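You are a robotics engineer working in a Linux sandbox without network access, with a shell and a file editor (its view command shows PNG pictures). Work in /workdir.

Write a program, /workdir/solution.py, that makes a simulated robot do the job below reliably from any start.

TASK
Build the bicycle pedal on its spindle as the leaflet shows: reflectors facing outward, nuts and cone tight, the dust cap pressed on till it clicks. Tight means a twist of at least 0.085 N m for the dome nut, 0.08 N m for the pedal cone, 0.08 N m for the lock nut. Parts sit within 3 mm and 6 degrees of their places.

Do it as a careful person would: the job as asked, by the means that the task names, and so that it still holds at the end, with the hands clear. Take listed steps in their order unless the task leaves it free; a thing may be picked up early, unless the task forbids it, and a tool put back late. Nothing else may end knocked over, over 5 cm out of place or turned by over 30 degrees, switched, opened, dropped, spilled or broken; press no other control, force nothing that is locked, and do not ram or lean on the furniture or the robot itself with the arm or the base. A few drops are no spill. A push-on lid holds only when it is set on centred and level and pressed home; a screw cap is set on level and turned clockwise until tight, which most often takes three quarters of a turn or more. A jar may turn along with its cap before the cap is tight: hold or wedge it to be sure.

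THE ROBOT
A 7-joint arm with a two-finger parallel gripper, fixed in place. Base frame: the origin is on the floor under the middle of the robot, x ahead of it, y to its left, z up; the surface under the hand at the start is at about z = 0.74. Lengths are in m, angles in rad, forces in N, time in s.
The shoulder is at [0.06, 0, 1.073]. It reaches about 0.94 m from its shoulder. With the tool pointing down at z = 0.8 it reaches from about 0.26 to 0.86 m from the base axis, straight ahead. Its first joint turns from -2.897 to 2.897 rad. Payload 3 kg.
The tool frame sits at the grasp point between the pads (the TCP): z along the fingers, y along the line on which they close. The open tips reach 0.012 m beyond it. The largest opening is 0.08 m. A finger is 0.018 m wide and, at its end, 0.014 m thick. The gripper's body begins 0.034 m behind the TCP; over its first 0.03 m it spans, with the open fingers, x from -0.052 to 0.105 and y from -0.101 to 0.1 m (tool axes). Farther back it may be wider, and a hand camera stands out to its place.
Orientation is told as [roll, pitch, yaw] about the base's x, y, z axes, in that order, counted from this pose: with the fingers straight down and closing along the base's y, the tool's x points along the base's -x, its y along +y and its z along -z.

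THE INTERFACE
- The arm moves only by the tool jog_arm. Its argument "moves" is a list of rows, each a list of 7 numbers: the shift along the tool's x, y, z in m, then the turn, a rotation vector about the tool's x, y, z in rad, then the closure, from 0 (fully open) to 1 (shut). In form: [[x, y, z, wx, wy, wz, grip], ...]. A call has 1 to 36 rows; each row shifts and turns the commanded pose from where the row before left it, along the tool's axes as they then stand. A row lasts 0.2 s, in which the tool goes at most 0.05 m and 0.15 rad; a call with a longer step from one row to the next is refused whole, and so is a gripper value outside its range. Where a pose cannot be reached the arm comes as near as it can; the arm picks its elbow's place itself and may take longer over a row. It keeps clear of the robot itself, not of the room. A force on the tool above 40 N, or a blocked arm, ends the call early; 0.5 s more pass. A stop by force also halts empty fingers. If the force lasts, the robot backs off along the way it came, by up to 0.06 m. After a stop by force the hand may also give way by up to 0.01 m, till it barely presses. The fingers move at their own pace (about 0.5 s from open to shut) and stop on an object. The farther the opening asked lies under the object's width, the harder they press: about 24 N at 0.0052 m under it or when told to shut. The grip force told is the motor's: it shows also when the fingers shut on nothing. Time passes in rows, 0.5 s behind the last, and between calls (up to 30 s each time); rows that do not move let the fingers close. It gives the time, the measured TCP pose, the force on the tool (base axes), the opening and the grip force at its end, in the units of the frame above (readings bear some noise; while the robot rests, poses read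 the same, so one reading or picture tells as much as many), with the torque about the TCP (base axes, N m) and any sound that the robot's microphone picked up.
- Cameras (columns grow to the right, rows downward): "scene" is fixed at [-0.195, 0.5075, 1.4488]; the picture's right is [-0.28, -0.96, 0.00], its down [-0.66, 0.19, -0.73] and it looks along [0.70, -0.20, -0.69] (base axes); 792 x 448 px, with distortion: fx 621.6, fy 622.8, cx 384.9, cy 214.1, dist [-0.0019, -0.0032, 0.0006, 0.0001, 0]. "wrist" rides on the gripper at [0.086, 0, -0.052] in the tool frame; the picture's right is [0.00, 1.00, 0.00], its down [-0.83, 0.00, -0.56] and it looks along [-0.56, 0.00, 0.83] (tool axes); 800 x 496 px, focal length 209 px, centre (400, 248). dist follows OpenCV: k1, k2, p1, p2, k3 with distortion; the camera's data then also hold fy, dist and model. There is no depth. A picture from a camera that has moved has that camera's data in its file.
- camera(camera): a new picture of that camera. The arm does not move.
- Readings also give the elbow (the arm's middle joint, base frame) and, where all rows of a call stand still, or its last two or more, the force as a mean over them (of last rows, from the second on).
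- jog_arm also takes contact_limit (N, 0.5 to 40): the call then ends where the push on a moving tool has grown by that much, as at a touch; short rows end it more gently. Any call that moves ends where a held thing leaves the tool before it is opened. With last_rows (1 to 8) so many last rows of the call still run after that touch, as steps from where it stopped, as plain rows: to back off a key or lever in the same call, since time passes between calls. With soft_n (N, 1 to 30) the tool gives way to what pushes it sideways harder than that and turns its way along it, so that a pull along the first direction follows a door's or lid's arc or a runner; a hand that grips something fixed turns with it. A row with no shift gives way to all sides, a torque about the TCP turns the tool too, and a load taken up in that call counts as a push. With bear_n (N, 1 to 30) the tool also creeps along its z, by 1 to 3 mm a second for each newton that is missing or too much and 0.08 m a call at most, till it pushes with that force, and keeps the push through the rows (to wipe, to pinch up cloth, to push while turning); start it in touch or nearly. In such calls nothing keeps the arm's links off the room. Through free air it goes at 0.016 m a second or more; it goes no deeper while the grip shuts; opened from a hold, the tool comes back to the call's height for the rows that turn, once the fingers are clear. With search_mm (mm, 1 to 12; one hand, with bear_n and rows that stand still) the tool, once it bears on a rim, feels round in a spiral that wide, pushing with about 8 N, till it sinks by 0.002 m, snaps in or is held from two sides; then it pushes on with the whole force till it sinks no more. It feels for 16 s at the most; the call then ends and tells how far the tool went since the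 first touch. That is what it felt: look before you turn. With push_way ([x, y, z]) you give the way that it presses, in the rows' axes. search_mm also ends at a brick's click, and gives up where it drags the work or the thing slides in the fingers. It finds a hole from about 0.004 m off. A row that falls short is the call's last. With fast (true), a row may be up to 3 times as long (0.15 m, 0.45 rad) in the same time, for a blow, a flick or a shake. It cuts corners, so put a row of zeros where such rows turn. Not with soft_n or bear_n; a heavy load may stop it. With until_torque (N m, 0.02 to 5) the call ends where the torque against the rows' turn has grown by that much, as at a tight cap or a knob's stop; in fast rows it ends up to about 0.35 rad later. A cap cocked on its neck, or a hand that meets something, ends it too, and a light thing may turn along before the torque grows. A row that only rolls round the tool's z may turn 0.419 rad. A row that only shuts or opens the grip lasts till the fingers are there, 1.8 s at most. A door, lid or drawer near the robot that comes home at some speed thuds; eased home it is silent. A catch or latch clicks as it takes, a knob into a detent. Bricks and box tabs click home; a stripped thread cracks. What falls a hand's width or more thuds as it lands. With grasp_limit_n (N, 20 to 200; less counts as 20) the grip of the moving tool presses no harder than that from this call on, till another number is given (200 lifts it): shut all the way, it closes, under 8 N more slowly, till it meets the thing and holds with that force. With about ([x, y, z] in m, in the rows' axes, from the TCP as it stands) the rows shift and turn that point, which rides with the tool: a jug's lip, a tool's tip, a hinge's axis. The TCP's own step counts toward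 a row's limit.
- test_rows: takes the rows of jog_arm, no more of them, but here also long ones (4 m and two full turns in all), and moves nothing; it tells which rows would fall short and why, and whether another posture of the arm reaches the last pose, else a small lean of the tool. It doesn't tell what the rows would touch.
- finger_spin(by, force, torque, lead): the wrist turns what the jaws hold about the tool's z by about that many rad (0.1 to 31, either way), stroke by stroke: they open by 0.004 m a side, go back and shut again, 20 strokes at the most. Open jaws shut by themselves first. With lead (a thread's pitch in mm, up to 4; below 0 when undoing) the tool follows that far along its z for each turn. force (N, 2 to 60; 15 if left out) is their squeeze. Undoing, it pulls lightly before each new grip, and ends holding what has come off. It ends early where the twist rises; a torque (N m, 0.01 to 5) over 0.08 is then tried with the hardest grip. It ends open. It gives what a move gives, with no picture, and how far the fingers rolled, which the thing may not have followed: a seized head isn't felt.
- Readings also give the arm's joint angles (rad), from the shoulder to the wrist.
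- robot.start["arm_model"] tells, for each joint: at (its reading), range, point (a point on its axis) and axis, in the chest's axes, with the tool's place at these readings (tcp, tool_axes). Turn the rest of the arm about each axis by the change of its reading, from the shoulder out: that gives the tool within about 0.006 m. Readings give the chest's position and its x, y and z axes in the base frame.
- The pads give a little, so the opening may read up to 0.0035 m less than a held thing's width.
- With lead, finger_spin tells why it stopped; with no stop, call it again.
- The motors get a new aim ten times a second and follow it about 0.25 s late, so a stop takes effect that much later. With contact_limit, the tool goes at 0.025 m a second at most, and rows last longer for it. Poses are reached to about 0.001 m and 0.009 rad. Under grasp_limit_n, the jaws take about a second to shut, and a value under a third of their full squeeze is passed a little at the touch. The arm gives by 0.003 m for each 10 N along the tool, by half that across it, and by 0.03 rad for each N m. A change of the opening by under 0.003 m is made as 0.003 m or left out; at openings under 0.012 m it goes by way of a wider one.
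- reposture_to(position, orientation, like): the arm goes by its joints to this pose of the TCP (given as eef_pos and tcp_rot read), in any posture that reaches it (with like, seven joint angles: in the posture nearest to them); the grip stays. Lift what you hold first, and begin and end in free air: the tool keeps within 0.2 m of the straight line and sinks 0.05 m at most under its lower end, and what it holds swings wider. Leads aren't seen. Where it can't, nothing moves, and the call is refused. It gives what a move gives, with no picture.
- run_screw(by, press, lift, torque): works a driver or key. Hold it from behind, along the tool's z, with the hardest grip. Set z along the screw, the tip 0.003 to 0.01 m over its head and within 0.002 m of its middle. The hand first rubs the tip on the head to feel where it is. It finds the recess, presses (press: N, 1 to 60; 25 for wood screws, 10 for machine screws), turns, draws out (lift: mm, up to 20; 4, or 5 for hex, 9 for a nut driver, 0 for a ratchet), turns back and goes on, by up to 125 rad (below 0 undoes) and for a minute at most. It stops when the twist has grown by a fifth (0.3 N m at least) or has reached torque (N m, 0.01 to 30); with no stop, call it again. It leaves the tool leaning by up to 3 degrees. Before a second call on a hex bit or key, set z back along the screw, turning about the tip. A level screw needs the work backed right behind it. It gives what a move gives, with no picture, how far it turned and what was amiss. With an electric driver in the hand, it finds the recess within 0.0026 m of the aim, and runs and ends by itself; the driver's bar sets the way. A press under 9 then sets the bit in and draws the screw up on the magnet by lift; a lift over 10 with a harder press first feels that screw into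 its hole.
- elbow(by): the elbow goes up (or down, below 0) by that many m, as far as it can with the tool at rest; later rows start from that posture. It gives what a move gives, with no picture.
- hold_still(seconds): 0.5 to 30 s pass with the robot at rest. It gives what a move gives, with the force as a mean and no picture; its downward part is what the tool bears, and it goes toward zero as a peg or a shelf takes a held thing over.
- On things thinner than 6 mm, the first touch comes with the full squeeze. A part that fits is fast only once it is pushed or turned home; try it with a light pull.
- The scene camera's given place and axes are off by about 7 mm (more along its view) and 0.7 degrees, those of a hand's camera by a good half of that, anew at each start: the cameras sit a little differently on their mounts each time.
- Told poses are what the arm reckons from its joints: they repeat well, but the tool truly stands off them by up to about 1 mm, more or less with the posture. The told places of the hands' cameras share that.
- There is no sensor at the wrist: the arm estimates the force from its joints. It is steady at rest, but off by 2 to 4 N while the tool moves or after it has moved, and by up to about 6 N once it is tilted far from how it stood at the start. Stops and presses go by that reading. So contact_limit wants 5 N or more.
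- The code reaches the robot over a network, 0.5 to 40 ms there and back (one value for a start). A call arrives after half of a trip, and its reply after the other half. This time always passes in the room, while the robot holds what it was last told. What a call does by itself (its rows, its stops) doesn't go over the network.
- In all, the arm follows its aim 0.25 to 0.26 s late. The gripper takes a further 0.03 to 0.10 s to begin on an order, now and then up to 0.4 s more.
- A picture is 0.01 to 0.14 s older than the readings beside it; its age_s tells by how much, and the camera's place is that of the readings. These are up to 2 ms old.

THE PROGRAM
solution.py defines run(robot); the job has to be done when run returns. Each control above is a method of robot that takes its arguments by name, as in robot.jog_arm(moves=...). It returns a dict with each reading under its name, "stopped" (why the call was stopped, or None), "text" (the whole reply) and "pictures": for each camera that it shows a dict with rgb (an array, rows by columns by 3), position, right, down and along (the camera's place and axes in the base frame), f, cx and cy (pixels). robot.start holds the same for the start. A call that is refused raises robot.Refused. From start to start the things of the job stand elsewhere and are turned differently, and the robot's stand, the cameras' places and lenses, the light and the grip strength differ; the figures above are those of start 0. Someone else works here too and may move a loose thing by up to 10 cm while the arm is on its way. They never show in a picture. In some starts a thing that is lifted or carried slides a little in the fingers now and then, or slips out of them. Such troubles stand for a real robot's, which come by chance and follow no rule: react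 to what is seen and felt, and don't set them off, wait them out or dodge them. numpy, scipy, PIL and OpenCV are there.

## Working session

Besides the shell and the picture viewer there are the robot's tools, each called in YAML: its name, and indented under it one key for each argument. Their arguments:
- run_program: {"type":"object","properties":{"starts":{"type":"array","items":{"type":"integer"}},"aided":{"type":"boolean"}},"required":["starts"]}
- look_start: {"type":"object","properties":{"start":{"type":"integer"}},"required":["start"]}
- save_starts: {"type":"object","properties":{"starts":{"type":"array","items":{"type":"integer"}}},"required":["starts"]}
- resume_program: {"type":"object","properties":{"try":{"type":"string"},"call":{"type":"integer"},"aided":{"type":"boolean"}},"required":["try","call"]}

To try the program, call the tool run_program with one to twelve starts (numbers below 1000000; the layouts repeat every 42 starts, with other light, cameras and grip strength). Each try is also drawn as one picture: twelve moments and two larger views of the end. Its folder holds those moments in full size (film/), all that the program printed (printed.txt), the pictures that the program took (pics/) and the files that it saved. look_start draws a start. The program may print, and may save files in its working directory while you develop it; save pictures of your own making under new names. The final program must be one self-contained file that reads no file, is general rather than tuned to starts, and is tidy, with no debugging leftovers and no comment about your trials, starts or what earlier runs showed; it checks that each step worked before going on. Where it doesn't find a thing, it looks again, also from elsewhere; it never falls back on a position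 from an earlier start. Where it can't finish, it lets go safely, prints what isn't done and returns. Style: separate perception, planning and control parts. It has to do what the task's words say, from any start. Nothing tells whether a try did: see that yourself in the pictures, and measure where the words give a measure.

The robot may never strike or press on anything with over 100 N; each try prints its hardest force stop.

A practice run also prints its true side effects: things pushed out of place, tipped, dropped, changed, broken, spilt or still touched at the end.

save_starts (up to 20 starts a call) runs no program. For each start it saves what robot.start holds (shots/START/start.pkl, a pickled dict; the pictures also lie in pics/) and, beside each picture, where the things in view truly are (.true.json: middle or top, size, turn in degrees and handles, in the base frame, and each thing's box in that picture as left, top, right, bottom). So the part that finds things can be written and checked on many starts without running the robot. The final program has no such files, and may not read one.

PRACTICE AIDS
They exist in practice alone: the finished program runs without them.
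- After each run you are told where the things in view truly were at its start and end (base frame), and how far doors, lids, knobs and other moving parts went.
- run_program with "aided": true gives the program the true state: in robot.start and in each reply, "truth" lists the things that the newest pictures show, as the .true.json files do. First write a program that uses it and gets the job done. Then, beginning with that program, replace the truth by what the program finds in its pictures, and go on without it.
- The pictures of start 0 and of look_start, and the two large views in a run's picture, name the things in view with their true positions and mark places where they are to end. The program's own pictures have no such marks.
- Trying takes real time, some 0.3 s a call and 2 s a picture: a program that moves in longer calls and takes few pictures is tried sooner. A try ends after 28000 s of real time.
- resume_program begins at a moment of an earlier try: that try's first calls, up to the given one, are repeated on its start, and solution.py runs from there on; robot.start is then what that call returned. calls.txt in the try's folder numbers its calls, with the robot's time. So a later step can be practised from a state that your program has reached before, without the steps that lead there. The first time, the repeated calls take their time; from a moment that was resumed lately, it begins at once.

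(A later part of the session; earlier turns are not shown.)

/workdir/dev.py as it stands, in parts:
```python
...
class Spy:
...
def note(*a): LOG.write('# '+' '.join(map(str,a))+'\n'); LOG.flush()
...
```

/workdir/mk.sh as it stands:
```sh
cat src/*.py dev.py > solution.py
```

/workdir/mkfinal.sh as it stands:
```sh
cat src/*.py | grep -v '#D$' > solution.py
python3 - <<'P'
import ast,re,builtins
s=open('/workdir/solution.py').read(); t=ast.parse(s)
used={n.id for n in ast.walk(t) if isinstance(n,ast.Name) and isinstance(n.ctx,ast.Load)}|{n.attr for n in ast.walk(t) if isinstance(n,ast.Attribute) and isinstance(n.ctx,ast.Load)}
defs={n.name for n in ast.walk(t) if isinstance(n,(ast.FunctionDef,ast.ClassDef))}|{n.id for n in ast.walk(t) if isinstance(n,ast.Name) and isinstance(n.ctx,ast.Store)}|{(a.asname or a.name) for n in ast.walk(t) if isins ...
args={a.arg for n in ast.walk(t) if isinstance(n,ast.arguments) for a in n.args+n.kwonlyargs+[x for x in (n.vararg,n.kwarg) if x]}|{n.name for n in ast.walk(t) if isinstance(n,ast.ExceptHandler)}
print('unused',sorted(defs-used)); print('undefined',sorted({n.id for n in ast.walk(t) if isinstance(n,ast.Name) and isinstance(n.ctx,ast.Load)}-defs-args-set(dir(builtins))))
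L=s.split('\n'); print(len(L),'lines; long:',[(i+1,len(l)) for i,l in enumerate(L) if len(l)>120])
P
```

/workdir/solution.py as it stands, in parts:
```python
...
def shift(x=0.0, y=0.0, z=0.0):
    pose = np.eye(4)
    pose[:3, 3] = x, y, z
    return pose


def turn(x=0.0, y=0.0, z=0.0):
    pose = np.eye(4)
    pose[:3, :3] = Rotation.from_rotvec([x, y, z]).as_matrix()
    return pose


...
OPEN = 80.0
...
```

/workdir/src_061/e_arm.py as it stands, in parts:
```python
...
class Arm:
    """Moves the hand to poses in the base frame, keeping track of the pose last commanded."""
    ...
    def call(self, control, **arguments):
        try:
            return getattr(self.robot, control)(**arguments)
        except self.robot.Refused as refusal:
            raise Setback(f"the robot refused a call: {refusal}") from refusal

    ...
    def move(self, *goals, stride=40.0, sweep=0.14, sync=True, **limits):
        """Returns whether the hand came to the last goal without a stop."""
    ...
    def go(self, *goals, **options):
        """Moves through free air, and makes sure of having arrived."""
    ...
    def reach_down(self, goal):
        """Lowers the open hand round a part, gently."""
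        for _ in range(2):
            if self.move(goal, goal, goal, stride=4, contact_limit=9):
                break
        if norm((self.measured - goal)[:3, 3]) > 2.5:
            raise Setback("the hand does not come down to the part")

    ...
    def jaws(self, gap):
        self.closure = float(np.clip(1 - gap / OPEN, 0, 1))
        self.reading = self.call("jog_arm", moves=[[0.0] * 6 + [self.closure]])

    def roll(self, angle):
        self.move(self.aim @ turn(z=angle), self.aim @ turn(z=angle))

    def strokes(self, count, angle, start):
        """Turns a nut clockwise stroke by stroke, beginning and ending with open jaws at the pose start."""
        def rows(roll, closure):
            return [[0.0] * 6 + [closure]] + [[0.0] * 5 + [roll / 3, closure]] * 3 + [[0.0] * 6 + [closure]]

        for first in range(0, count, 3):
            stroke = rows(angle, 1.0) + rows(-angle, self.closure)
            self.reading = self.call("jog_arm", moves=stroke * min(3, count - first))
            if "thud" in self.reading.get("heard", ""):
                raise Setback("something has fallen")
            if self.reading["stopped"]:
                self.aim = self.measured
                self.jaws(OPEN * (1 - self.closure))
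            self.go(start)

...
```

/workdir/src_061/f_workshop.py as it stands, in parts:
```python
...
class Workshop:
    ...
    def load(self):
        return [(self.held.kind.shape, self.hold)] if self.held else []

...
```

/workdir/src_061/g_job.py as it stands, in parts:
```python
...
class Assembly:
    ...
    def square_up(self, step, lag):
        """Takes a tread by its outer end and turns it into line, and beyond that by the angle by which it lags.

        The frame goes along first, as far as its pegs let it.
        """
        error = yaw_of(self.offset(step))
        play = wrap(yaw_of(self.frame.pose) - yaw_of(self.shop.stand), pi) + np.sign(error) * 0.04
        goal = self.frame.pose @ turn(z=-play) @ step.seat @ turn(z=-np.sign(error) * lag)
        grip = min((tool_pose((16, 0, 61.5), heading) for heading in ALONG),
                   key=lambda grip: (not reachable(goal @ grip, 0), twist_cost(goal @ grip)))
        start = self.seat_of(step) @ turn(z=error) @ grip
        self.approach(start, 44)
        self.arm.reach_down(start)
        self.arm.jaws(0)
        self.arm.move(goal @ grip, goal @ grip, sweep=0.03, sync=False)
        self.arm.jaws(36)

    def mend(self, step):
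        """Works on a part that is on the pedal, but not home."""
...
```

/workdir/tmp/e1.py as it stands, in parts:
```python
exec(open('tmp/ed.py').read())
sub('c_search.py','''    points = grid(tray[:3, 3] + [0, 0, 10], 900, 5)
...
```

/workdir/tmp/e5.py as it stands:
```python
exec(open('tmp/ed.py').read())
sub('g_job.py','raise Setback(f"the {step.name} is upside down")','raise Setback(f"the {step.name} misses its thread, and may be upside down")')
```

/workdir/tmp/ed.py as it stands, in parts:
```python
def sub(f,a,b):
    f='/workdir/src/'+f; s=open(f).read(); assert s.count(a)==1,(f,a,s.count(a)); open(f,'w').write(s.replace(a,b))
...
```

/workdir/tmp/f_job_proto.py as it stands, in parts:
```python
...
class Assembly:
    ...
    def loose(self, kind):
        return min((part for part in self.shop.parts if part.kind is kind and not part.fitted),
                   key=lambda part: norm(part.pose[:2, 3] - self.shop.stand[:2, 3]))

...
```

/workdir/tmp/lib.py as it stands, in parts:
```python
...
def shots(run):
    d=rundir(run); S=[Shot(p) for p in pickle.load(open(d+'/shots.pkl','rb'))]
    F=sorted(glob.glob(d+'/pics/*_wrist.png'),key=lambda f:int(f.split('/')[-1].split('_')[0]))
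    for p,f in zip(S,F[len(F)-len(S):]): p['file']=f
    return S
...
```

resume_program:
  try: "062_start1121"
  call: 386

```text
start 1121: the program ran to its end; ended at 1467 s after 604 calls; force stops 2, the hardest at 40 N; side effects: none; picture: runs/067_start1121/film.png
truly, at the start (base frame, m): pedal ball race middle [0.466, 0.392, 0.762], turned -39.0 degrees; pedal ball race middle [0.5, 0.445, 0.762], turned -39.0 degrees; pedal frame middle [0.094, 0.639, 0.782], turned -46.0 degrees; rubber tread middle [0.222, 0.555, 0.774], turned 145.0 degrees; pedal reflector middle [0.407, 0.521, 0.779], turned 141.0 degrees; rubber tread middle [0.322, 0.765, 0.774], turned 161.0 degrees; pedal reflector middle [0.446, 0.489, 0.779], turned -39.0 degrees; end plate middle [0.393, 0.448, 0.764], turned -39.0 degrees; dome nut middle [0.358, 0.624, 0.747], turned -146.0 degrees; dome nut middle [0.221, 0.619, 0.747], turned -42.0 degrees; pedal cone middle [0.524, 0.53, 0.745], turned -21.0 degrees; lock nut middle [0.594, 0.472, 0.744], turned 134.0 degrees; dust cap middle [0.117, 0.505, 0.757], turned 43.0 degrees
truly, at the end (base frame, m): pedal ball race middle [0.5, 0.445, 0.762], turned -39.0 degrees; pedal frame middle [0.289, 0.571, 0.821], turned -45.0 degrees; rubber tread middle [0.311, 0.55, 0.816], turned -50.0 degrees; rubber tread middle [0.269, 0.592, 0.816], turned 150.0 degrees; pedal reflector middle [0.317, 0.542, 0.819], turned -50.0 degrees; end plate middle [0.289, 0.572, 0.852], turned -45.0 degrees; dome nut middle [0.269, 0.591, 0.862], turned 72.0 degrees; dome nut middle [0.045, 0.727, 0.747], turned 139.0 degrees; pedal cone middle [0.524, 0.53, 0.745], turned -21.0 degrees; lock nut middle [0.594, 0.472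, 0.744], turned 134.0 degrees; dust cap middle [0.117, 0.505, 0.757], turned 43.0 degrees; pedal parts board middle [0.436, 0.453, 0.753], turned -39.0 degrees; pedal leaflet middle [0.509, 0.816, 0.873], turned -37.0 degrees; snap ring middle [0.05, 0.866, 0.762], turned -45.0 degrees; hub ball race middle [0.004, 0.824, 0.762], turned -45.0 degrees; pawl middle [-0.028, 0.793, 0.757], turned -45.0 degrees
freed [ 1.6 -0.6 -0.1] 36.3
```

```bash
cd /workdir && cp tmp/final_062.py solution.py; cat runs/067_start1121/exp.txt | cut -d' ' -f2- | sort | awk '{print}' | paste - - | cut -c1-150
```

```text
slow0 stop00 g0.0/33 M0.06 f0.7 d1.6 gap35.9	slow0 stop00 g0.0/35 M-0.01 f0.3 d1.0 gap35.9
slow0 stop00 g22.6/45 M-0.03 f-0.0 d0.2 gap35.9	slow0 stop00 g23.0/45 M-0.33 f0.1 d-0.3 gap35.9
slow0 stop00 g23.0/45 M-0.41 f-0.5 d-0.6 gap36.3	slow0 stop00 g23.0/45 M0.02 f-1.4 d0.3 gap35.9
slow0 stop00 g23.0/45 M0.27 f0.4 d1.7 gap35.9	slow0 stop00 g23.8/43 M0.32 f-0.1 d0.0 gap36.3
slow0 stop00 g23.8/45 M-0.83 f0.8 d-1.5 gap35.9	slow0 stop00 g23.8/45 M0.17 f-0.4 d-1.7 gap35.9
slow0 stop00 g24.2/45 M0.05 f-0.4 d0.2 gap36.3	slow0 stop00 g24.2/45 M0.12 f1.8 d-0.9 gap35.9
slow0 stop00 g24.6/45 M0.49 f-0.4 d-1.6 gap35.5	slow0 stop00 g25.4/45 M0.05 f-1.1 d-1.3 gap35.5
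slow0 stop00 g25.4/45 M0.08 f-0.4 d-2.6 gap35.9	slow0 stop00 g25.4/45 M0.11 f-0.9 d-1.3 gap36.3
slow0 stop00 g25.4/45 M0.26 f-0.1 d-2.1 gap36.3	slow0 stop00 g25.7/44 M0.00 f1.8 d-2.1 gap35.9
slow0 stop00 g25.7/45 M0.09 f1.7 d-2.0 gap36.3	slow0 stop00 g26.1/45 M-0.03 f-0.2 d-2.3 gap36.3
slow0 stop00 g26.1/45 M-0.86 f-1.3 d-2.1 gap36.3	slow0 stop00 g26.1/45 M0.02 f-0.4 d-2.4 gap35.9
slow0 stop00 g26.1/45 M0.12 f0.0 d-1.1 gap36.3	slow0 stop00 g26.1/45 M0.16 f0.9 d-3.3 gap35.9
slow0 stop00 g26.5/45 M-0.45 f1.0 d-1.0 gap36.7	slow0 stop00 g26.9/44 M0.28 f-0.5 d-1.7 gap35.9
slow0 stop00 g26.9/45 M0.15 f0.0 d-2.5 gap35.9	slow0 stop00 g26.9/45 M0.16 f-0.2 d-1.3 gap36.3
slow0 stop00 g26.9/45 M0.16 f0.4 d-1.9 gap35.9	slow0 stop00 g27.3/44 M0.04 f0.8 d-1.8 gap36.3
slow0 stop00 g27.3/45 M0.05 f-0.7 d-1.3 gap36.3	slow0 stop00 g27.7/45 M0.15 f-0.2 d-1.3 gap35.5
slow0 stop00 g28.9/43 M-0.48 f-0.4 d-1.4 gap35.9	slow0 stop00 g6.6/44 M0.07 f1.2 d1.3 gap35.9
slow0 stop00 g6.6/44 M0.54 f0.1 d2.6 gap36.7	slow0 stop00 g6.6/45 M-0.01 f1.3 d0.2 gap35.9
slow0 stop00 g6.6/45 M-0.13 f0.8 d2.7 gap36.3	slow0 stop00 g6.6/45 M-0.19 f0.2 d1.2 gap35.9
slow0 stop00 g6.6/45 M0.08 f-0.4 d0.6 gap36.3	slow0 stop00 g6.6/45 M0.09 f-0.7 d3.1 gap35.5
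slow0 stop00 g6.6/45 M0.18 f0.7 d2.9 gap36.3	slow0 stop00 g7.0/45 M-0.01 f0.2 d2.0 gap36.3
slow0 stop00 g7.0/45 M-0.01 f1.3 d0.6 gap35.9	slow0 stop00 g7.0/45 M-0.03 f0.8 d2.2 gap36.3
slow0 stop00 g7.0/45 M-0.04 f-0.8 d1.6 gap36.3	slow0 stop00 g7.0/45 M-0.04 f0.0 d0.1 gap35.9
slow0 stop00 g7.0/45 M-0.07 f-1.0 d0.4 gap35.9	slow0 stop00 g7.0/45 M-0.07 f0.1 d0.9 gap35.9
slow0 stop00 g7.0/45 M-0.08 f1.8 d0.6 gap35.9	slow0 stop00 g7.0/45 M-0.09 f-0.7 d1.2 gap36.3
slow0 stop00 g7.0/45 M-0.18 f-0.0 d0.8 gap36.3	slow0 stop00 g7.0/45 M0.10 f1.1 d0.7 gap35.9
slow0 stop00 g7.0/45 M0.15 f-0.6 d-0.5 gap36.3	slow0 stop00 g7.0/45 M0.17 f0.7 d1.2 gap36.3
slow0 stop00 g7.0/45 M0.21 f-0.1 d1.4 gap35.9	slow0 stop00 g7.0/46 M0.00 f-0.2 d0.9 gap35.5
slow0 stop00 g7.4/45 M0.06 f0.3 d0.5 gap35.9	slow0 stop00 g7.4/45 M0.07 f0.4 d1.0 gap36.3
slow0 stop00 g7.4/45 M0.11 f0.9 d1.1 gap36.3	slow0 stop00 g7.4/46 M-0.11 f-1.8 d1.5 gap36.3
slow1 stop00 g23.0/44 M-0.10 f0.7 d-0.1 gap36.3	slow1 stop00 g23.0/44 M0.07 f0.1 d-0.3 gap36.3
slow1 stop00 g23.0/45 M-0.70 f-0.6 d-1.5 gap36.3	slow1 stop00 g23.0/45 M0.14 f-0.4 d0.8 gap35.9
slow1 stop00 g23.4/44 M0.31 f-0.8 d-2.0 gap36.3	slow1 stop00 g23.4/45 M0.04 f-1.0 d-0.5 gap36.3
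slow1 stop00 g23.8/45 M0.04 f0.9 d0.3 gap35.9	slow1 stop00 g23.8/45 M0.05 f-0.7 d-0.3 gap35.9
slow1 stop00 g23.8/45 M0.16 f0.1 d-0.2 gap36.3	slow1 stop00 g24.6/45 M0.30 f-0.5 d-2.9 gap36.3
slow1 stop00 g25.0/45 M0.08 f-0.6 d-2.1 gap35.9	slow1 stop00 g25.0/45 M0.53 f-0.1 d-2.9 gap35.5
slow1 stop00 g25.4/45 M0.10 f1.6 d-2.1 gap35.5	slow1 stop00 g25.7/45 M0.01 f-0.8 d-1.1 gap35.5
slow1 stop00 g25.7/45 M0.02 f-0.7 d-1.9 gap36.3	slow1 stop00 g25.7/45 M0.11 f0.0 d-2.0 gap35.9
slow1 stop00 g25.7/45 M0.12 f0.4 d-1.6 gap36.3	slow1 stop00 g26.5/44 M-0.85 f-0.8 d-2.2 gap36.7
slow1 stop00 g26.5/44 M0.13 f0.5 d-1.8 gap36.3	slow1 stop00 g26.5/45 M0.12 f0.5 d-1.6 gap36.3
slow1 stop00 g26.5/46 M0.20 f-0.4 d-3.0 gap36.3	slow1 stop00 g26.9/45 M0.14 f-0.4 d-0.8 gap35.9
slow1 stop00 g26.9/45 M0.18 f0.6 d-2.9 gap36.7	slow1 stop00 g27.3/44 M-0.67 f-0.9 d-0.7 gap36.3
slow1 stop00 g27.3/46 M-0.54 f2.7 d-1.1 gap36.3	slow1 stop00 g28.1/43 M0.23 f0.5 d-3.6 gap35.9
slow1 stop00 g28.5/45 M-0.01 f1.4 d-1.2 gap36.3	slow1 stop00 g28.5/45 M0.14 f0.3 d-3.7 gap36.3
slow1 stop00 g28.9/45 M0.08 f-0.1 d-2.1 gap36.3	slow1 stop00 g28.9/45 M0.11 f-0.5 d-0.9 gap35.9
slow1 stop00 g6.2/44 M0.02 f0.4 d2.3 gap36.3	slow1 stop00 g6.2/45 M0.09 f-0.6 d1.7 gap36.7
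slow1 stop00 g6.2/45 M0.12 f1.0 d2.0 gap36.3	slow1 stop00 g6.6/45 M0.05 f0.9 d-0.1 gap35.9
slow1 stop00 g6.6/45 M0.07 f0.2 d2.2 gap36.7	slow1 stop00 g6.6/45 M0.08 f-0.7 d0.9 gap35.5
slow1 stop00 g6.6/45 M0.14 f-0.0 d0.9 gap36.3	slow1 stop00 g6.6/45 M0.25 f0.9 d2.2 gap35.5
slow1 stop00 g6.6/45 M0.26 f1.6 d1.7 gap35.9	slow1 stop00 g7.0/44 M0.08 f0.6 d1.6 gap35.9
slow1 stop00 g7.0/45 M-0.04 f-0.7 d0.9 gap35.9	slow1 stop00 g7.0/45 M-0.08 f-0.5 d1.1 gap35.9
slow1 stop00 g7.0/45 M-0.08 f-0.6 d1.5 gap35.9	slow1 stop00 g7.0/45 M-0.16 f-1.2 d-0.5 gap36.3
slow1 stop00 g7.0/45 M0.00 f1.2 d1.1 gap35.9	slow1 stop00 g7.0/45 M0.02 f0.6 d2.1 gap35.9
slow1 stop00 g7.0/45 M0.04 f0.8 d0.5 gap35.9	slow1 stop00 g7.0/45 M0.05 f-0.4 d1.4 gap35.5
slow1 stop00 g7.0/45 M0.06 f-0.1 d0.3 gap35.9	slow1 stop00 g7.0/45 M0.09 f-0.7 d0.3 gap35.9
slow1 stop00 g7.0/45 M0.17 f0.9 d2.1 gap35.5	slow1 stop00 g7.4/44 M0.11 f0.4 d0.8 gap36.3
slow1 stop00 g7.4/45 M-0.13 f-1.9 d1.2 gap36.3	slow1 stop00 g7.4/45 M0.02 f-0.4 d2.2 gap36.7
slow1 stop00 g7.4/45 M0.05 f0.2 d1.0 gap36.3	slow1 stop00 g7.4/45 M0.10 f-0.5 d1.2 gap35.9
slow1 stop00 g7.4/45 M0.21 f-0.4 d-0.4 gap36.3	slow1 stop00 g7.8/45 M0.03 f1.4 d0.8 gap35.9
slow1 stop00 g7.8/45 M0.13 f-0.7 d0.7 gap36.7	slow1 stop10 g10.1/0 M0.05 f0.6 d1.3 gap35.9
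```

```bash
cd /workdir && cat > tmp/nutyaw.py <<'E'
import glob,pickle,numpy as np,sys
for d in sorted(sum((glob.glob('/workdir/runs/%s_*'%r) for r in sys.argv[1:]),[])):
    try: S=pickle.load(open(d+'/shots.pkl','rb'))
    except Exception as e: print(d,e); continue
    L=open(d+'/log.txt').read().split('\n')
    first=None
    for i,l in enumerate(L):
        if l.startswith('# STEP upper'):
            first=[int(m.split()[-1]) for m in L[:i] if ' camera wrist shot' in m][-2]
    if first is None: continue
    nsq=sum('SQUARE' in l for l in L)
    seq={}
    for k,s in enumerate(S[first:]):
        T=s['truth'] or []
        if isinstance(T,dict): T=T.get('things',T)
        if k==0 and d.endswith('1104'): print(T[:2])
        fr=[t for t in T if t['name'] in('pedal frame',)]
        if not fr: continue
        f=fr[0]; a=np.radians(f['turn']) if 'turn' in f else None
        for t in T:
            if t['name'] in('dome nut','pedal cone','lock nut') and t['middle'][2]>.85 and np.hypot(*np.subtract(t['middle'],f['middle'])[:2])<.04:
                side=int(np.sign((t['middle'][0]-f['middle'][0])*np.cos(a)+(t['middle'][1]-f['middle'][1])*np.sin(a))) if t['name']=='dome nut' else 0
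                seq.setdefault((t['name'],side),[]).append(round((t['turn']-(f['turn'] if side else 0))%360))
    out=[]
    for k,v in sorted(seq.items()):
        u=[v[0]]
        for x in v[1:]:
            if abs((x-u[-1]+180)%360-180)>1.5: u.append(x)
        out.append('%s%+d %s'%(k[0][:5],k[1],u[-6:]))
    print(d[-9:],nsq,' | '.join(out))
E
python3 - <<'E'
import pickle
S=pickle.load(open('/workdir/runs/061_start1104/shots.pkl','rb')); print(S[-1]['truth'][:2] if isinstance(S[-1]['truth'],list) else S[-1]['truth'])
E
```

```text
[{'name': 'pedal ball race', 'centre': [0.324, 0.536, 0.78], 'size': [0.019, 0.019, 0.005], 'yaw': -98.0, 'tilt': 0, 'foot_top_z': [0.778, 0.783]}, {'name': 'pedal ball race', 'centre': [0.324, 0.536, 0.86], 'size': [0.019, 0.019, 0.005], 'yaw': -50.0, 'tilt': 0, 'foot_top_z': [0.858, 0.863]}]
```

```bash
cd /workdir && sed -i "s/'turn'/'yaw'/g; s/'middle'/'centre'/g; /endswith('1104')/d" tmp/nutyaw.py && python3 tmp/nutyaw.py 061 054 051 050
```

```text
start1057 2 dome -1 [321] | dome +1 [192] | lock +0 [29] | pedal+0 [5]
start1058 4 dome -1 [350, 352] | dome +1 [305] | lock +0 [195] | pedal+0 [332, 330]
start1059 0 dome -1 [132] | dome +1 [250]
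start1060 1 dome -1 [127] | dome +1 [261] | lock +0 [329] | pedal+0 [61, 50]
start1061 2 dome -1 [224] | dome +1 [317] | lock +0 [195] | pedal+0 [64, 51]
start1062 4 dome -1 [261] | dome +1 [159] | lock +0 [194] | pedal+0 [285, 277]
start1064 1 dome -1 [187] | dome +1 [353] | lock +0 [74] | pedal+0 [28]
start1065 0 dome -1 [152] | dome +1 [104] | lock +0 [89] | pedal+0 [68]
start1066 1 dome -1 [107] | dome +1 [355] | lock +0 [330] | pedal+0 [82]
start1067 3 dome -1 [131] | dome +1 [340] | lock +0 [134] | pedal+0 [261]
start1068 5 dome -1 [115] | dome +1 [7] | lock +0 [30] | pedal+0 [288, 275]
start1069 2 dome -1 [57] | dome +1 [146] | lock +0 [30] | pedal+0 [208]
start1070 0 dome -1 [334] | dome +1 [325] | lock +0 [165] | pedal+0 [212]
start1071 4 dome -1 [315] | dome +1 [180] | lock +0 [15, 0] | pedal+0 [331, 322]
start1072 2 dome -1 [264] | dome +1 [184] | lock +0 [45] | pedal+0 [123]
start1073 2 dome -1 [166] | dome +1 [59] | lock +0 [14] | pedal+0 [6]
start1074 10 dome -1 [349, 351] | dome +1 [181] | lock +0 [30] | pedal+0 [140]
start1075 2 dome -1 [48] | dome +1 [72] | lock +0 [75] | pedal+0 [52]
start1076 3 dome -1 [3] | dome +1 [223] | lock +0 [314] | pedal+0 [174, 188, 38, 156]
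start1077 3 dome -1 [241] | dome +1 [82] | lock +0 [15] | pedal+0 [13, 8]
start1078 7 dome -1 [78] | dome +1 [87, 89] | lock +0 [30] | pedal+0 [19, 9]
start1079 1 dome -1 [215] | dome +1 [31] | lock +0 [150] | pedal+0 [54]
start1092 3 dome -1 [274] | dome +1 [32] | lock +0 [240] | pedal+0 [19]
start1093 1 dome -1 [200] | dome +1 [311] | lock +0 [210] | pedal+0 [28]
start1094 1 dome -1 [205] | dome +1 [252] | lock +0 [255] | pedal+0 [333, 331]
start1095 1 dome -1 [61] | dome +1 [335] | lock +0 [315] | pedal+0 [277]
start1096 2 dome -1 [10] | dome +1 [174] | lock +0 [75] | pedal+0 [17, 6]
start1098 1 dome -1 [326] | dome +1 [65] | lock +0 [285] | pedal+0 [216]
start1099 4 dome -1 [350] | dome +1 [182] | lock +0 [30] | pedal+0 [348]
start1100 0 dome -1 [348] | dome +1 [301] | lock +0 [195] | pedal+0 [294]
start1102 4 dome -1 [61] | dome +1 [265] | lock +0 [330] | pedal+0 [61, 51]
start1103 0 dome -1 [273] | dome +1 [210] | lock +0 [14] | pedal+0 [63]
start1104 2 dome -1 [262] | dome +1 [155] | lock +0 [194] | pedal+0 [277]
start1105 2 dome -1 [346] | dome +1 [323] | lock +0 [135] | pedal+0 [51]
start1106 1 dome -1 [129] | dome +1 [357] | lock +0 [74] | pedal+0 [29]
start1107 0 dome -1 [151] | dome +1 [92] | lock +0 [90] | pedal+0 [65]
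start1108 3 dome -1 [99] | dome +1 [359] | lock +0 [270] | pedal+0 [82]
start1109 3 dome -1 [161] | dome +1 [314] | lock +0 [136] | pedal+0 [231]
start1110 2 dome -1 [85] | dome +1 [353] | lock +0 [30] | pedal+0 [288, 276, 218]
start1111 11 dome -1 [51] | dome +1 [331] | lock +0 [30] | pedal+0 [188]
start1112 1 dome -1 [344] | dome +1 [261] | lock +0 [165] | pedal+0 [215]
start1113 1 dome -1 [287] | dome +1 [207] | lock +0 [14] | pedal+0 [331, 321]
start1114 2 dome -1 [265] | dome +1 [185] | lock +0 [46] | pedal+0 [124]
start1115 9 dome -1 [253] | dome +1 [35] | lock +0 [15] | pedal+0 [7]
```

```bash
cd /workdir && cp -r src src_062 2>/dev/null; python3 - <<'E'
exec(open('tmp/ed.py').read())
sub('e_arm.py','''        self.reading = self.call("jog_arm", moves=[[0.0] * 6 + [self.closure]])

    def roll(''','''        self.reading = self.call("jog_arm", moves=[[0.0] * 6 + [self.closure]])
        if self.reading["stopped"]:
            self.aim = self.measured

    def work_free(self, gap, unloaded):
        """Opens the jaws on something fixed. A pad that stays caught pulls the hand aside, and is rolled loose."""
        self.jaws(gap)
        for angle in (0.15, 0.2, 0.25, 0.3, 0.4):
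            if self.gap > gap - 3 and abs((self.force - unloaded) @ self.aim[:3, 1]) < 4:
                return
            note('  CAUGHT', self.gap, self.force - unloaded)  #D
            start = self.aim
            self.move(start @ turn(z=angle), start @ turn(z=-angle), start, start, sweep=0.06, sync=False)

    def roll(''')
sub('g_job.py','''        self.arm.reach_down(start)
        self.arm.jaws(0)
        self.arm.move(goal @ grip, goal @ grip, sweep=0.03, sync=False)
        self.arm.jaws(36)
''','''        self.arm.reach_down(start)
        unloaded = self.arm.force
        self.arm.jaws(0)
        self.arm.move(goal @ grip, goal @ grip, sweep=0.03, sync=False)
        self.arm.work_free(44, unloaded)
''')
sub('e_arm.py','''            if self.reading["stopped"]:
                self.aim = self.measured
                self.jaws(OPEN * (1 - self.closure))''','''            if self.reading["stopped"]:
                self.aim = self.measured
                self.jaws(OPEN * (1 - self.closure))''')
E
sh mk.sh; cat >> solution.py <<'E'

def run(robot):
    robot=Spy(robot); arm=Arm(robot); robot.arm=arm
    arm.work_free(44,np.array([0.,-.5,.5]))
    arm.go(shift(z=60)@arm.aim)
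E
```

```text
(no output)
```

resume_program:
  try: "062_start1121"
  call: 386

```text
start 1121: the program ran to its end; ended at 791 s after 4 calls; force stops 1, the hardest at 53 N; side effects: none; picture: runs/068_start1121/film.png
truly, at the start (base frame, m): pedal ball race middle [0.466, 0.392, 0.762], turned -39.0 degrees; pedal ball race middle [0.5, 0.445, 0.762], turned -39.0 degrees; pedal frame middle [0.094, 0.639, 0.782], turned -46.0 degrees; rubber tread middle [0.222, 0.555, 0.774], turned 145.0 degrees; pedal reflector middle [0.407, 0.521, 0.779], turned 141.0 degrees; rubber tread middle [0.322, 0.765, 0.774], turned 161.0 degrees; pedal reflector middle [0.446, 0.489, 0.779], turned -39.0 degrees; end plate middle [0.393, 0.448, 0.764], turned -39.0 degrees; dome nut middle [0.358, 0.624, 0.747], turned -146.0 degrees; dome nut middle [0.221, 0.619, 0.747], turned -42.0 degrees; pedal cone middle [0.524, 0.53, 0.745], turned -21.0 degrees; lock nut middle [0.594, 0.472, 0.744], turned 134.0 degrees; dust cap middle [0.117, 0.505, 0.757], turned 43.0 degrees
truly, at the end (base frame, m): pedal ball race middle [0.5, 0.445, 0.762], turned -39.0 degrees; pedal frame middle [0.289, 0.571, 0.821], turned -47.0 degrees; rubber tread middle [0.309, 0.551, 0.816], turned -39.0 degrees; rubber tread middle [0.268, 0.593, 0.816], turned 142.0 degrees; pedal reflector middle [0.317, 0.545, 0.819], turned -39.0 degrees; end plate middle [0.288, 0.571, 0.852], turned -47.0 degrees; dome nut middle [0.27, 0.591, 0.861], turned -54.0 degrees; dome nut middle [0.045, 0.727, 0.747], turned 139.0 degrees; pedal cone middle [0.524, 0.53, 0.745], turned -21.0 degrees; lock nut middle [0.594, 0.472, 0.744], turned 134.0 degrees; dust cap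 middle [0.117, 0.505, 0.757], turned 43.0 degrees; pedal parts board middle [0.436, 0.453, 0.753], turned -39.0 degrees; pedal leaflet middle [0.509, 0.816, 0.873], turned -37.0 degrees; snap ring middle [0.05, 0.866, 0.762], turned -45.0 degrees; hub ball race middle [0.004, 0.824, 0.762], turned -45.0 degrees; pawl middle [-0.028, 0.793, 0.757], turned -45.0 degrees
```

```bash
cd /workdir && cp tmp/final_062.py solution.py; cut -c1-200 runs/068_start1121/log.txt
```

```text
1 r18 jog_arm {'moves': 1} t785 [252.8 599.5 844.9] [-0.003, 0.0, 2.377] F[3.8, 4.8, -0.2] M[-0.08, 0.31, 0.19] g29.6/0 q0.41 {'stops so far': '1, the hardest at 53 N', 'stopped in row 1': 'the force 
#   CAUGHT 29.6 [ 3.8  5.3 -0.7]
2 r30 jog_arm {'moves': 13} t789 [252.2 599.4 843.8] [0.009, 0.005, 2.382] F[0.7, -1.0, 0.1] M[0.14, 0.36, 0.02] g43.7/0 q0.41 {'stops so far': '1, the hardest at 53 N'}
3 r31 jog_arm {'moves': 3} t790 [253.  599.5 903.3] [0.009, 0.005, 2.384] F[1.3, -1.1, -0.1] M[0.2, 0.38, 0.13] g43.7/0 q0.47 {'stops so far': '1, the hardest at 53 N'}
4 r31 jog_arm {'moves': 2} t791 [252.5 600.2 904.8] [0.005, -0.002, 2.376] F[0.2, -1.1, 0.2] M[0.18, 0.35, -0.02] g43.7/0 q0.47 {'stops so far': '1, the hardest at 53 N'}
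```

```bash
cd /workdir && python3 - <<'E'
exec(open('tmp/ed.py').read())
sub('e_arm.py','''        self.jaws(gap)
        for angle in (0.15''','''        for opening in np.linspace(self.gap, gap, 4)[1:]:
            self.jaws(opening)
        for angle in (0.15''')
E
cat > tmp/trd.py <<'E'
import glob,pickle,numpy as np,sys,re
for d in sorted(sum((glob.glob('/workdir/runs/%s_*'%r) for r in sys.argv[1:]),[])):
    try: S=pickle.load(open(d+'/shots.pkl','rb'))
    except Exception as e: continue
    L=open(d+'/log.txt').read().split('\n'); last=0; out=[]; n=0
    def state(k):
        T=S[k]['truth'] or []; fr=[t for t in T if t['name']=='pedal frame']
        if not fr: return '?'
        f=fr[0]; a=np.radians(f['yaw']); r={}
        for t in T:
            if t['name']=='rubber tread' and t['centre'][2]>.8:
                side=int(np.sign((t['centre'][0]-f['centre'][0])*np.cos(a)+(t['centre'][1]-f['centre'][1])*np.sin(a)))
                r[side]=round((t['yaw']-f['yaw']+90)%180-90)
        return '%3s,%3s'%(r.get(1,''),r.get(-1,''))
    for l in L:
        if ' camera wrist shot' in l: last=int(l.split()[-1])
        if l.startswith('# STEP'):
            n+=1
            if n>=7: out.append(state(last))
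        if 'SQUARE' in l and n>=7: out[-1]+='*'
    print(d[-4:],' | '.join('%-9s'%o for o in out),'| end',state(len(S)-1))
E
echo "before: plate, dome1, dome2, race, cone, lock, cap"; python3 tmp/trd.py 061 054 051 050
```

```text
before: plate, dome1, dome2, race, cone, lock, cap
1057  -2, -3   |  -2, -2   |  -4,  1   |  -3,  1   |  -3,  1   |  -3,  1   |  -3,  1*  | end  -1,  1
1058  -3,  0   |  14,  1*  |   0, -5   |   0, -5   |   0, -5   |   0, -5   |   0, -5** | end  -1, -2
1059   0,  0   |   0,  0   |  -2,  2   |  -2,  2   | end  -2,  2
1060  -3,  1   |  -3,  2   |   1,  8   |   1,  8   |   1,  8   |   1,  8   |   1,  8*  | end   0, -1
1061  -2,  0   |  -2,  0   |  -3,  2   |  -3,  2   |  -3,  2   |  -3,  2   |  -3,  2** | end   3,  2
1062   3,  1   |   3,  1   |   7, -1   |   6, -1   |   6, -1   |   6, -1   |   6, -1**** | end   2, -1
1063  | end    ,   
1064   0,  2   |   0,  2   |   0,  4   |   0,  4   |   0,  4   |   0,  4   |   0,  4*  | end  -1,  1
1065   1, -1   |   1, -1   |  -1,  0   |  -1,  0   |  -1,  0   |  -1,  0   |  -1,  0   | end  -1,  0
1066   0,  0   |  -1, -1   |   2, -1   |   2, -1   |   2, -1   |   2, -1   |   2, -1   | end   1, -2
1067  -1,  0   |  -1,  0   |  -4,  1   |  -4,  1   |  -4,  1   |  -4,  1   |  -4,  1*** | end  -1,  1
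1068  -2, -8   |  -4,-10** |  11, -1*  |   5, -1   |   5, -1   |   5, -1   |   5, -1** | end   0, -1
1069   0,  0   |   0,  0   |   4, -1   |   4, -1   |   4, -1   |   4, -1   |   4, -1** | end   2, -1
1070   0, -1   |   0, -1   |  -1,  1   |  -1,  0   |  -1,  0   |  -1,  0   |  -1,  0   | end  -2,  0
1071  -1, -1   |  -1, -1   |  -4,  5   |  -4,  5   |  -4,  5   |  -4,  5   |  -4,  5**** | end   0, -1
1072   0,  0   |   0,  0   |   4, -3   |   4, -3   |   4, -3   |   4, -3   |   4, -3** | end  -2, -2
1073   0,  2   |   1,  2   |  -1,  2   |   0,  3   |   0,  3   |   0,  3   |   0,  3** | end  -1,  0
1074   3,  0   |   3, -1   |  12, -7** |   6, -7   |   6, -7   |   6, -7   |   6, -7******** | end  -3, -2
1075  -1,  0   |  -1,  0   |  -3,  2   |  -3,  2   |  -3,  2   |  -3,  2   |  -3,  2** | end  -1,  3
1076   2, -1   |   2,  0   |   7, -4   |   7, -4   |   7, -4   |   7, -4   |   7, -4** | end   1, -2
1077   1, -1   |   2,  0   |   6, -2   |   5, -3   |   5, -3   |   5, -3   |   5, -3*** | end   1, -2
1078   0,  2   |  -1,  1   |  -4,  4   |  -4,  3   |  -4,  3   |  -4,  3   |  -4,  3******* | end   1,  2
1079  -1,  1   |  -1,  1   |  -4,  2   |  -5,  2   |  -5,  2   |  -5,  2   |  -5,  2*  | end  -1,  3
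1092  -1,  1   |  -1,  1   |  -5,  6   |  -5,  7   |  -5,  7   |  -5,  7   |  -5,  7*** | end  -1, -2
1093   1, -1   |   0, -1   |   3, -4   |   3, -4   |   3, -4   |   3, -4   |   3, -4*  | end   2,  0
1094   1,  1   |   1,  1   |  -1,  5   |  -2,  4   |  -2,  4   |  -2,  4   |  -2,  4*  | end  -2, -1
1095   0,  0   |   1,  0   |   2, -1   |   2, -1   |   2, -1   |   2, -1   |   2, -1*  | end   0, -2
1096  -2,  0   |  -3,  0   |   2, -4   |   2, -4   |   2, -4   |   2, -4   |   2, -4** | end   2, -2Traceback (most recent call last):
  File "/workdir/tmp/trd.py", line 21, in <module>
    print(d[-4:],' | '.join('%-9s'%o for o in out),'| end',state(len(S)-1))
                                                           ~~~~~^^^^^^^^^^
  File "/workdir/tmp/trd.py", line 7, in state
    T=S[k]['truth'] or []; fr=[t for t in T if t['name']=='pedal frame']
      ~^^^
IndexError: list index out of range
```

```bash
cd /workdir && sh mk.sh; cat >> solution.py <<'E'

def run(robot):
    robot=Spy(robot); arm=Arm(robot); robot.arm=arm
    arm.work_free(44,np.array([0.,-.5,.5]))
    arm.go(shift(z=60)@arm.aim)
E
```

```text
(no output)
```

resume_program:
  try: "062_start1121"
  call: 386

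```text
start 1121: the program ran to its end; ended at 793 s after 6 calls; force stops 1, the hardest at 40 N; side effects: none; picture: runs/069_start1121/film.png
truly, at the start (base frame, m): pedal ball race middle [0.466, 0.392, 0.762], turned -39.0 degrees; pedal ball race middle [0.5, 0.445, 0.762], turned -39.0 degrees; pedal frame middle [0.094, 0.639, 0.782], turned -46.0 degrees; rubber tread middle [0.222, 0.555, 0.774], turned 145.0 degrees; pedal reflector middle [0.407, 0.521, 0.779], turned 141.0 degrees; rubber tread middle [0.322, 0.765, 0.774], turned 161.0 degrees; pedal reflector middle [0.446, 0.489, 0.779], turned -39.0 degrees; end plate middle [0.393, 0.448, 0.764], turned -39.0 degrees; dome nut middle [0.358, 0.624, 0.747], turned -146.0 degrees; dome nut middle [0.221, 0.619, 0.747], turned -42.0 degrees; pedal cone middle [0.524, 0.53, 0.745], turned -21.0 degrees; lock nut middle [0.594, 0.472, 0.744], turned 134.0 degrees; dust cap middle [0.117, 0.505, 0.757], turned 43.0 degrees
truly, at the end (base frame, m): pedal ball race middle [0.5, 0.445, 0.762], turned -39.0 degrees; pedal frame middle [0.288, 0.571, 0.821], turned -47.0 degrees; rubber tread middle [0.309, 0.551, 0.816], turned -39.0 degrees; rubber tread middle [0.268, 0.593, 0.816], turned 142.0 degrees; pedal reflector middle [0.316, 0.545, 0.819], turned -39.0 degrees; end plate middle [0.288, 0.571, 0.852], turned -47.0 degrees; dome nut middle [0.269, 0.592, 0.861], turned -54.0 degrees; dome nut middle [0.045, 0.727, 0.747], turned 139.0 degrees; pedal cone middle [0.524, 0.53, 0.745], turned -21.0 degrees; lock nut middle [0.594, 0.472, 0.744], turned 134.0 degrees; dust cap middle [0.117, 0.505, 0.757], turned 43.0 degrees; pedal parts board middle [0.436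, 0.453, 0.753], turned -39.0 degrees; pedal leaflet middle [0.509, 0.816, 0.873], turned -37.0 degrees; snap ring middle [0.05, 0.866, 0.762], turned -45.0 degrees; hub ball race middle [0.004, 0.824, 0.762], turned -45.0 degrees; pawl middle [-0.028, 0.793, 0.757], turned -45.0 degrees
```

```bash
cd /workdir && cp tmp/final_062.py solution.py; cut -c1-200 runs/069_start1121/log.txt
```

```text
1 r15 jog_arm {'moves': 1} t785 [254.  600.5 844.1] [0.005, 0.005, 2.382] F[-3.8, -6.7, -0.1] M[0.44, 0.05, -0.15] g30.0/0 q0.41 {'stops so far': '1, the hardest at 40 N', 'stopped in row 1': 'the for
2 r22 jog_arm {'moves': 1} t786 [252.3 598.7 844.1] [-0.004, 0.0, 2.384] F[-4.6, -10.3, 3.4] M[0.38, 0.43, 0.02] g36.3/0 q0.41 {'stops so far': '1, the hardest at 40 N'}
3 r28 jog_arm {'moves': 1} t788 [250.3 596.3 844. ] [-0.004, 0.0, 2.384] F[-6.5, -10.0, 2.6] M[0.19, 0.34, -0.13] g42.5/0 q0.41 {'stops so far': '1, the hardest at 40 N'}
#   CAUGHT 42.5 [-6.5 -9.5  2.1]
4 r36 jog_arm {'moves': 13} t791 [255.4 602.4 843.8] [0.009, 0.002, 2.382] F[0.3, -1.5, 0.0] M[0.2, 0.37, 0.02] g44.1/0 q0.42 {'stops so far': '1, the hardest at 40 N'}
5 r36 jog_arm {'moves': 3} t792 [255.5 602.1 904.1] [0.01, 0.0, 2.382] F[0.1, -1.5, -1.0] M[0.19, 0.33, -0.06] g44.1/0 q0.47 {'stops so far': '1, the hardest at 40 N'}
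6 r37 jog_arm {'moves': 2} t793 [254.3 600.4 904.3] [0.002, 0.005, 2.382] F[0.8, -0.2, 0.4] M[0.17, 0.33, 0.09] g44.1/0 q0.47 {'stops so far': '1, the hardest at 40 N'}
```

```bash
cd /workdir && sh mkfinal.sh && diff solution.py tmp/final_062.py; cp solution.py tmp/final_070.py; rm -rf src_070; cp -r src src_070
```

```text
unused ['_', '__init__', '__str__', 'run']
undefined []
2612 lines; long: []
1787,1798d1786
<         if self.reading["stopped"]:
<             self.aim = self.measured
< 
<     def work_free(self, gap, unloaded):
<         """Opens the jaws on something fixed. A pad that stays caught pulls the hand aside, and is rolled loose."""
<         for opening in np.linspace(self.gap, gap, 4)[1:]:
<             self.jaws(opening)
<         for angle in (0.15, 0.2, 0.25, 0.3, 0.4):
<             if self.gap > gap - 3 and abs((self.force - unloaded) @ self.aim[:3, 1]) < 4:
<                 return
<             start = self.aim
<             self.move(start @ turn(z=angle), start @ turn(z=-angle), start, start, sweep=0.06, sync=False)
2515d2502
<         unloaded = self.arm.force
2518c2505
<         self.arm.work_free(44, unloaded)
---
>         self.arm.jaws(36)
```

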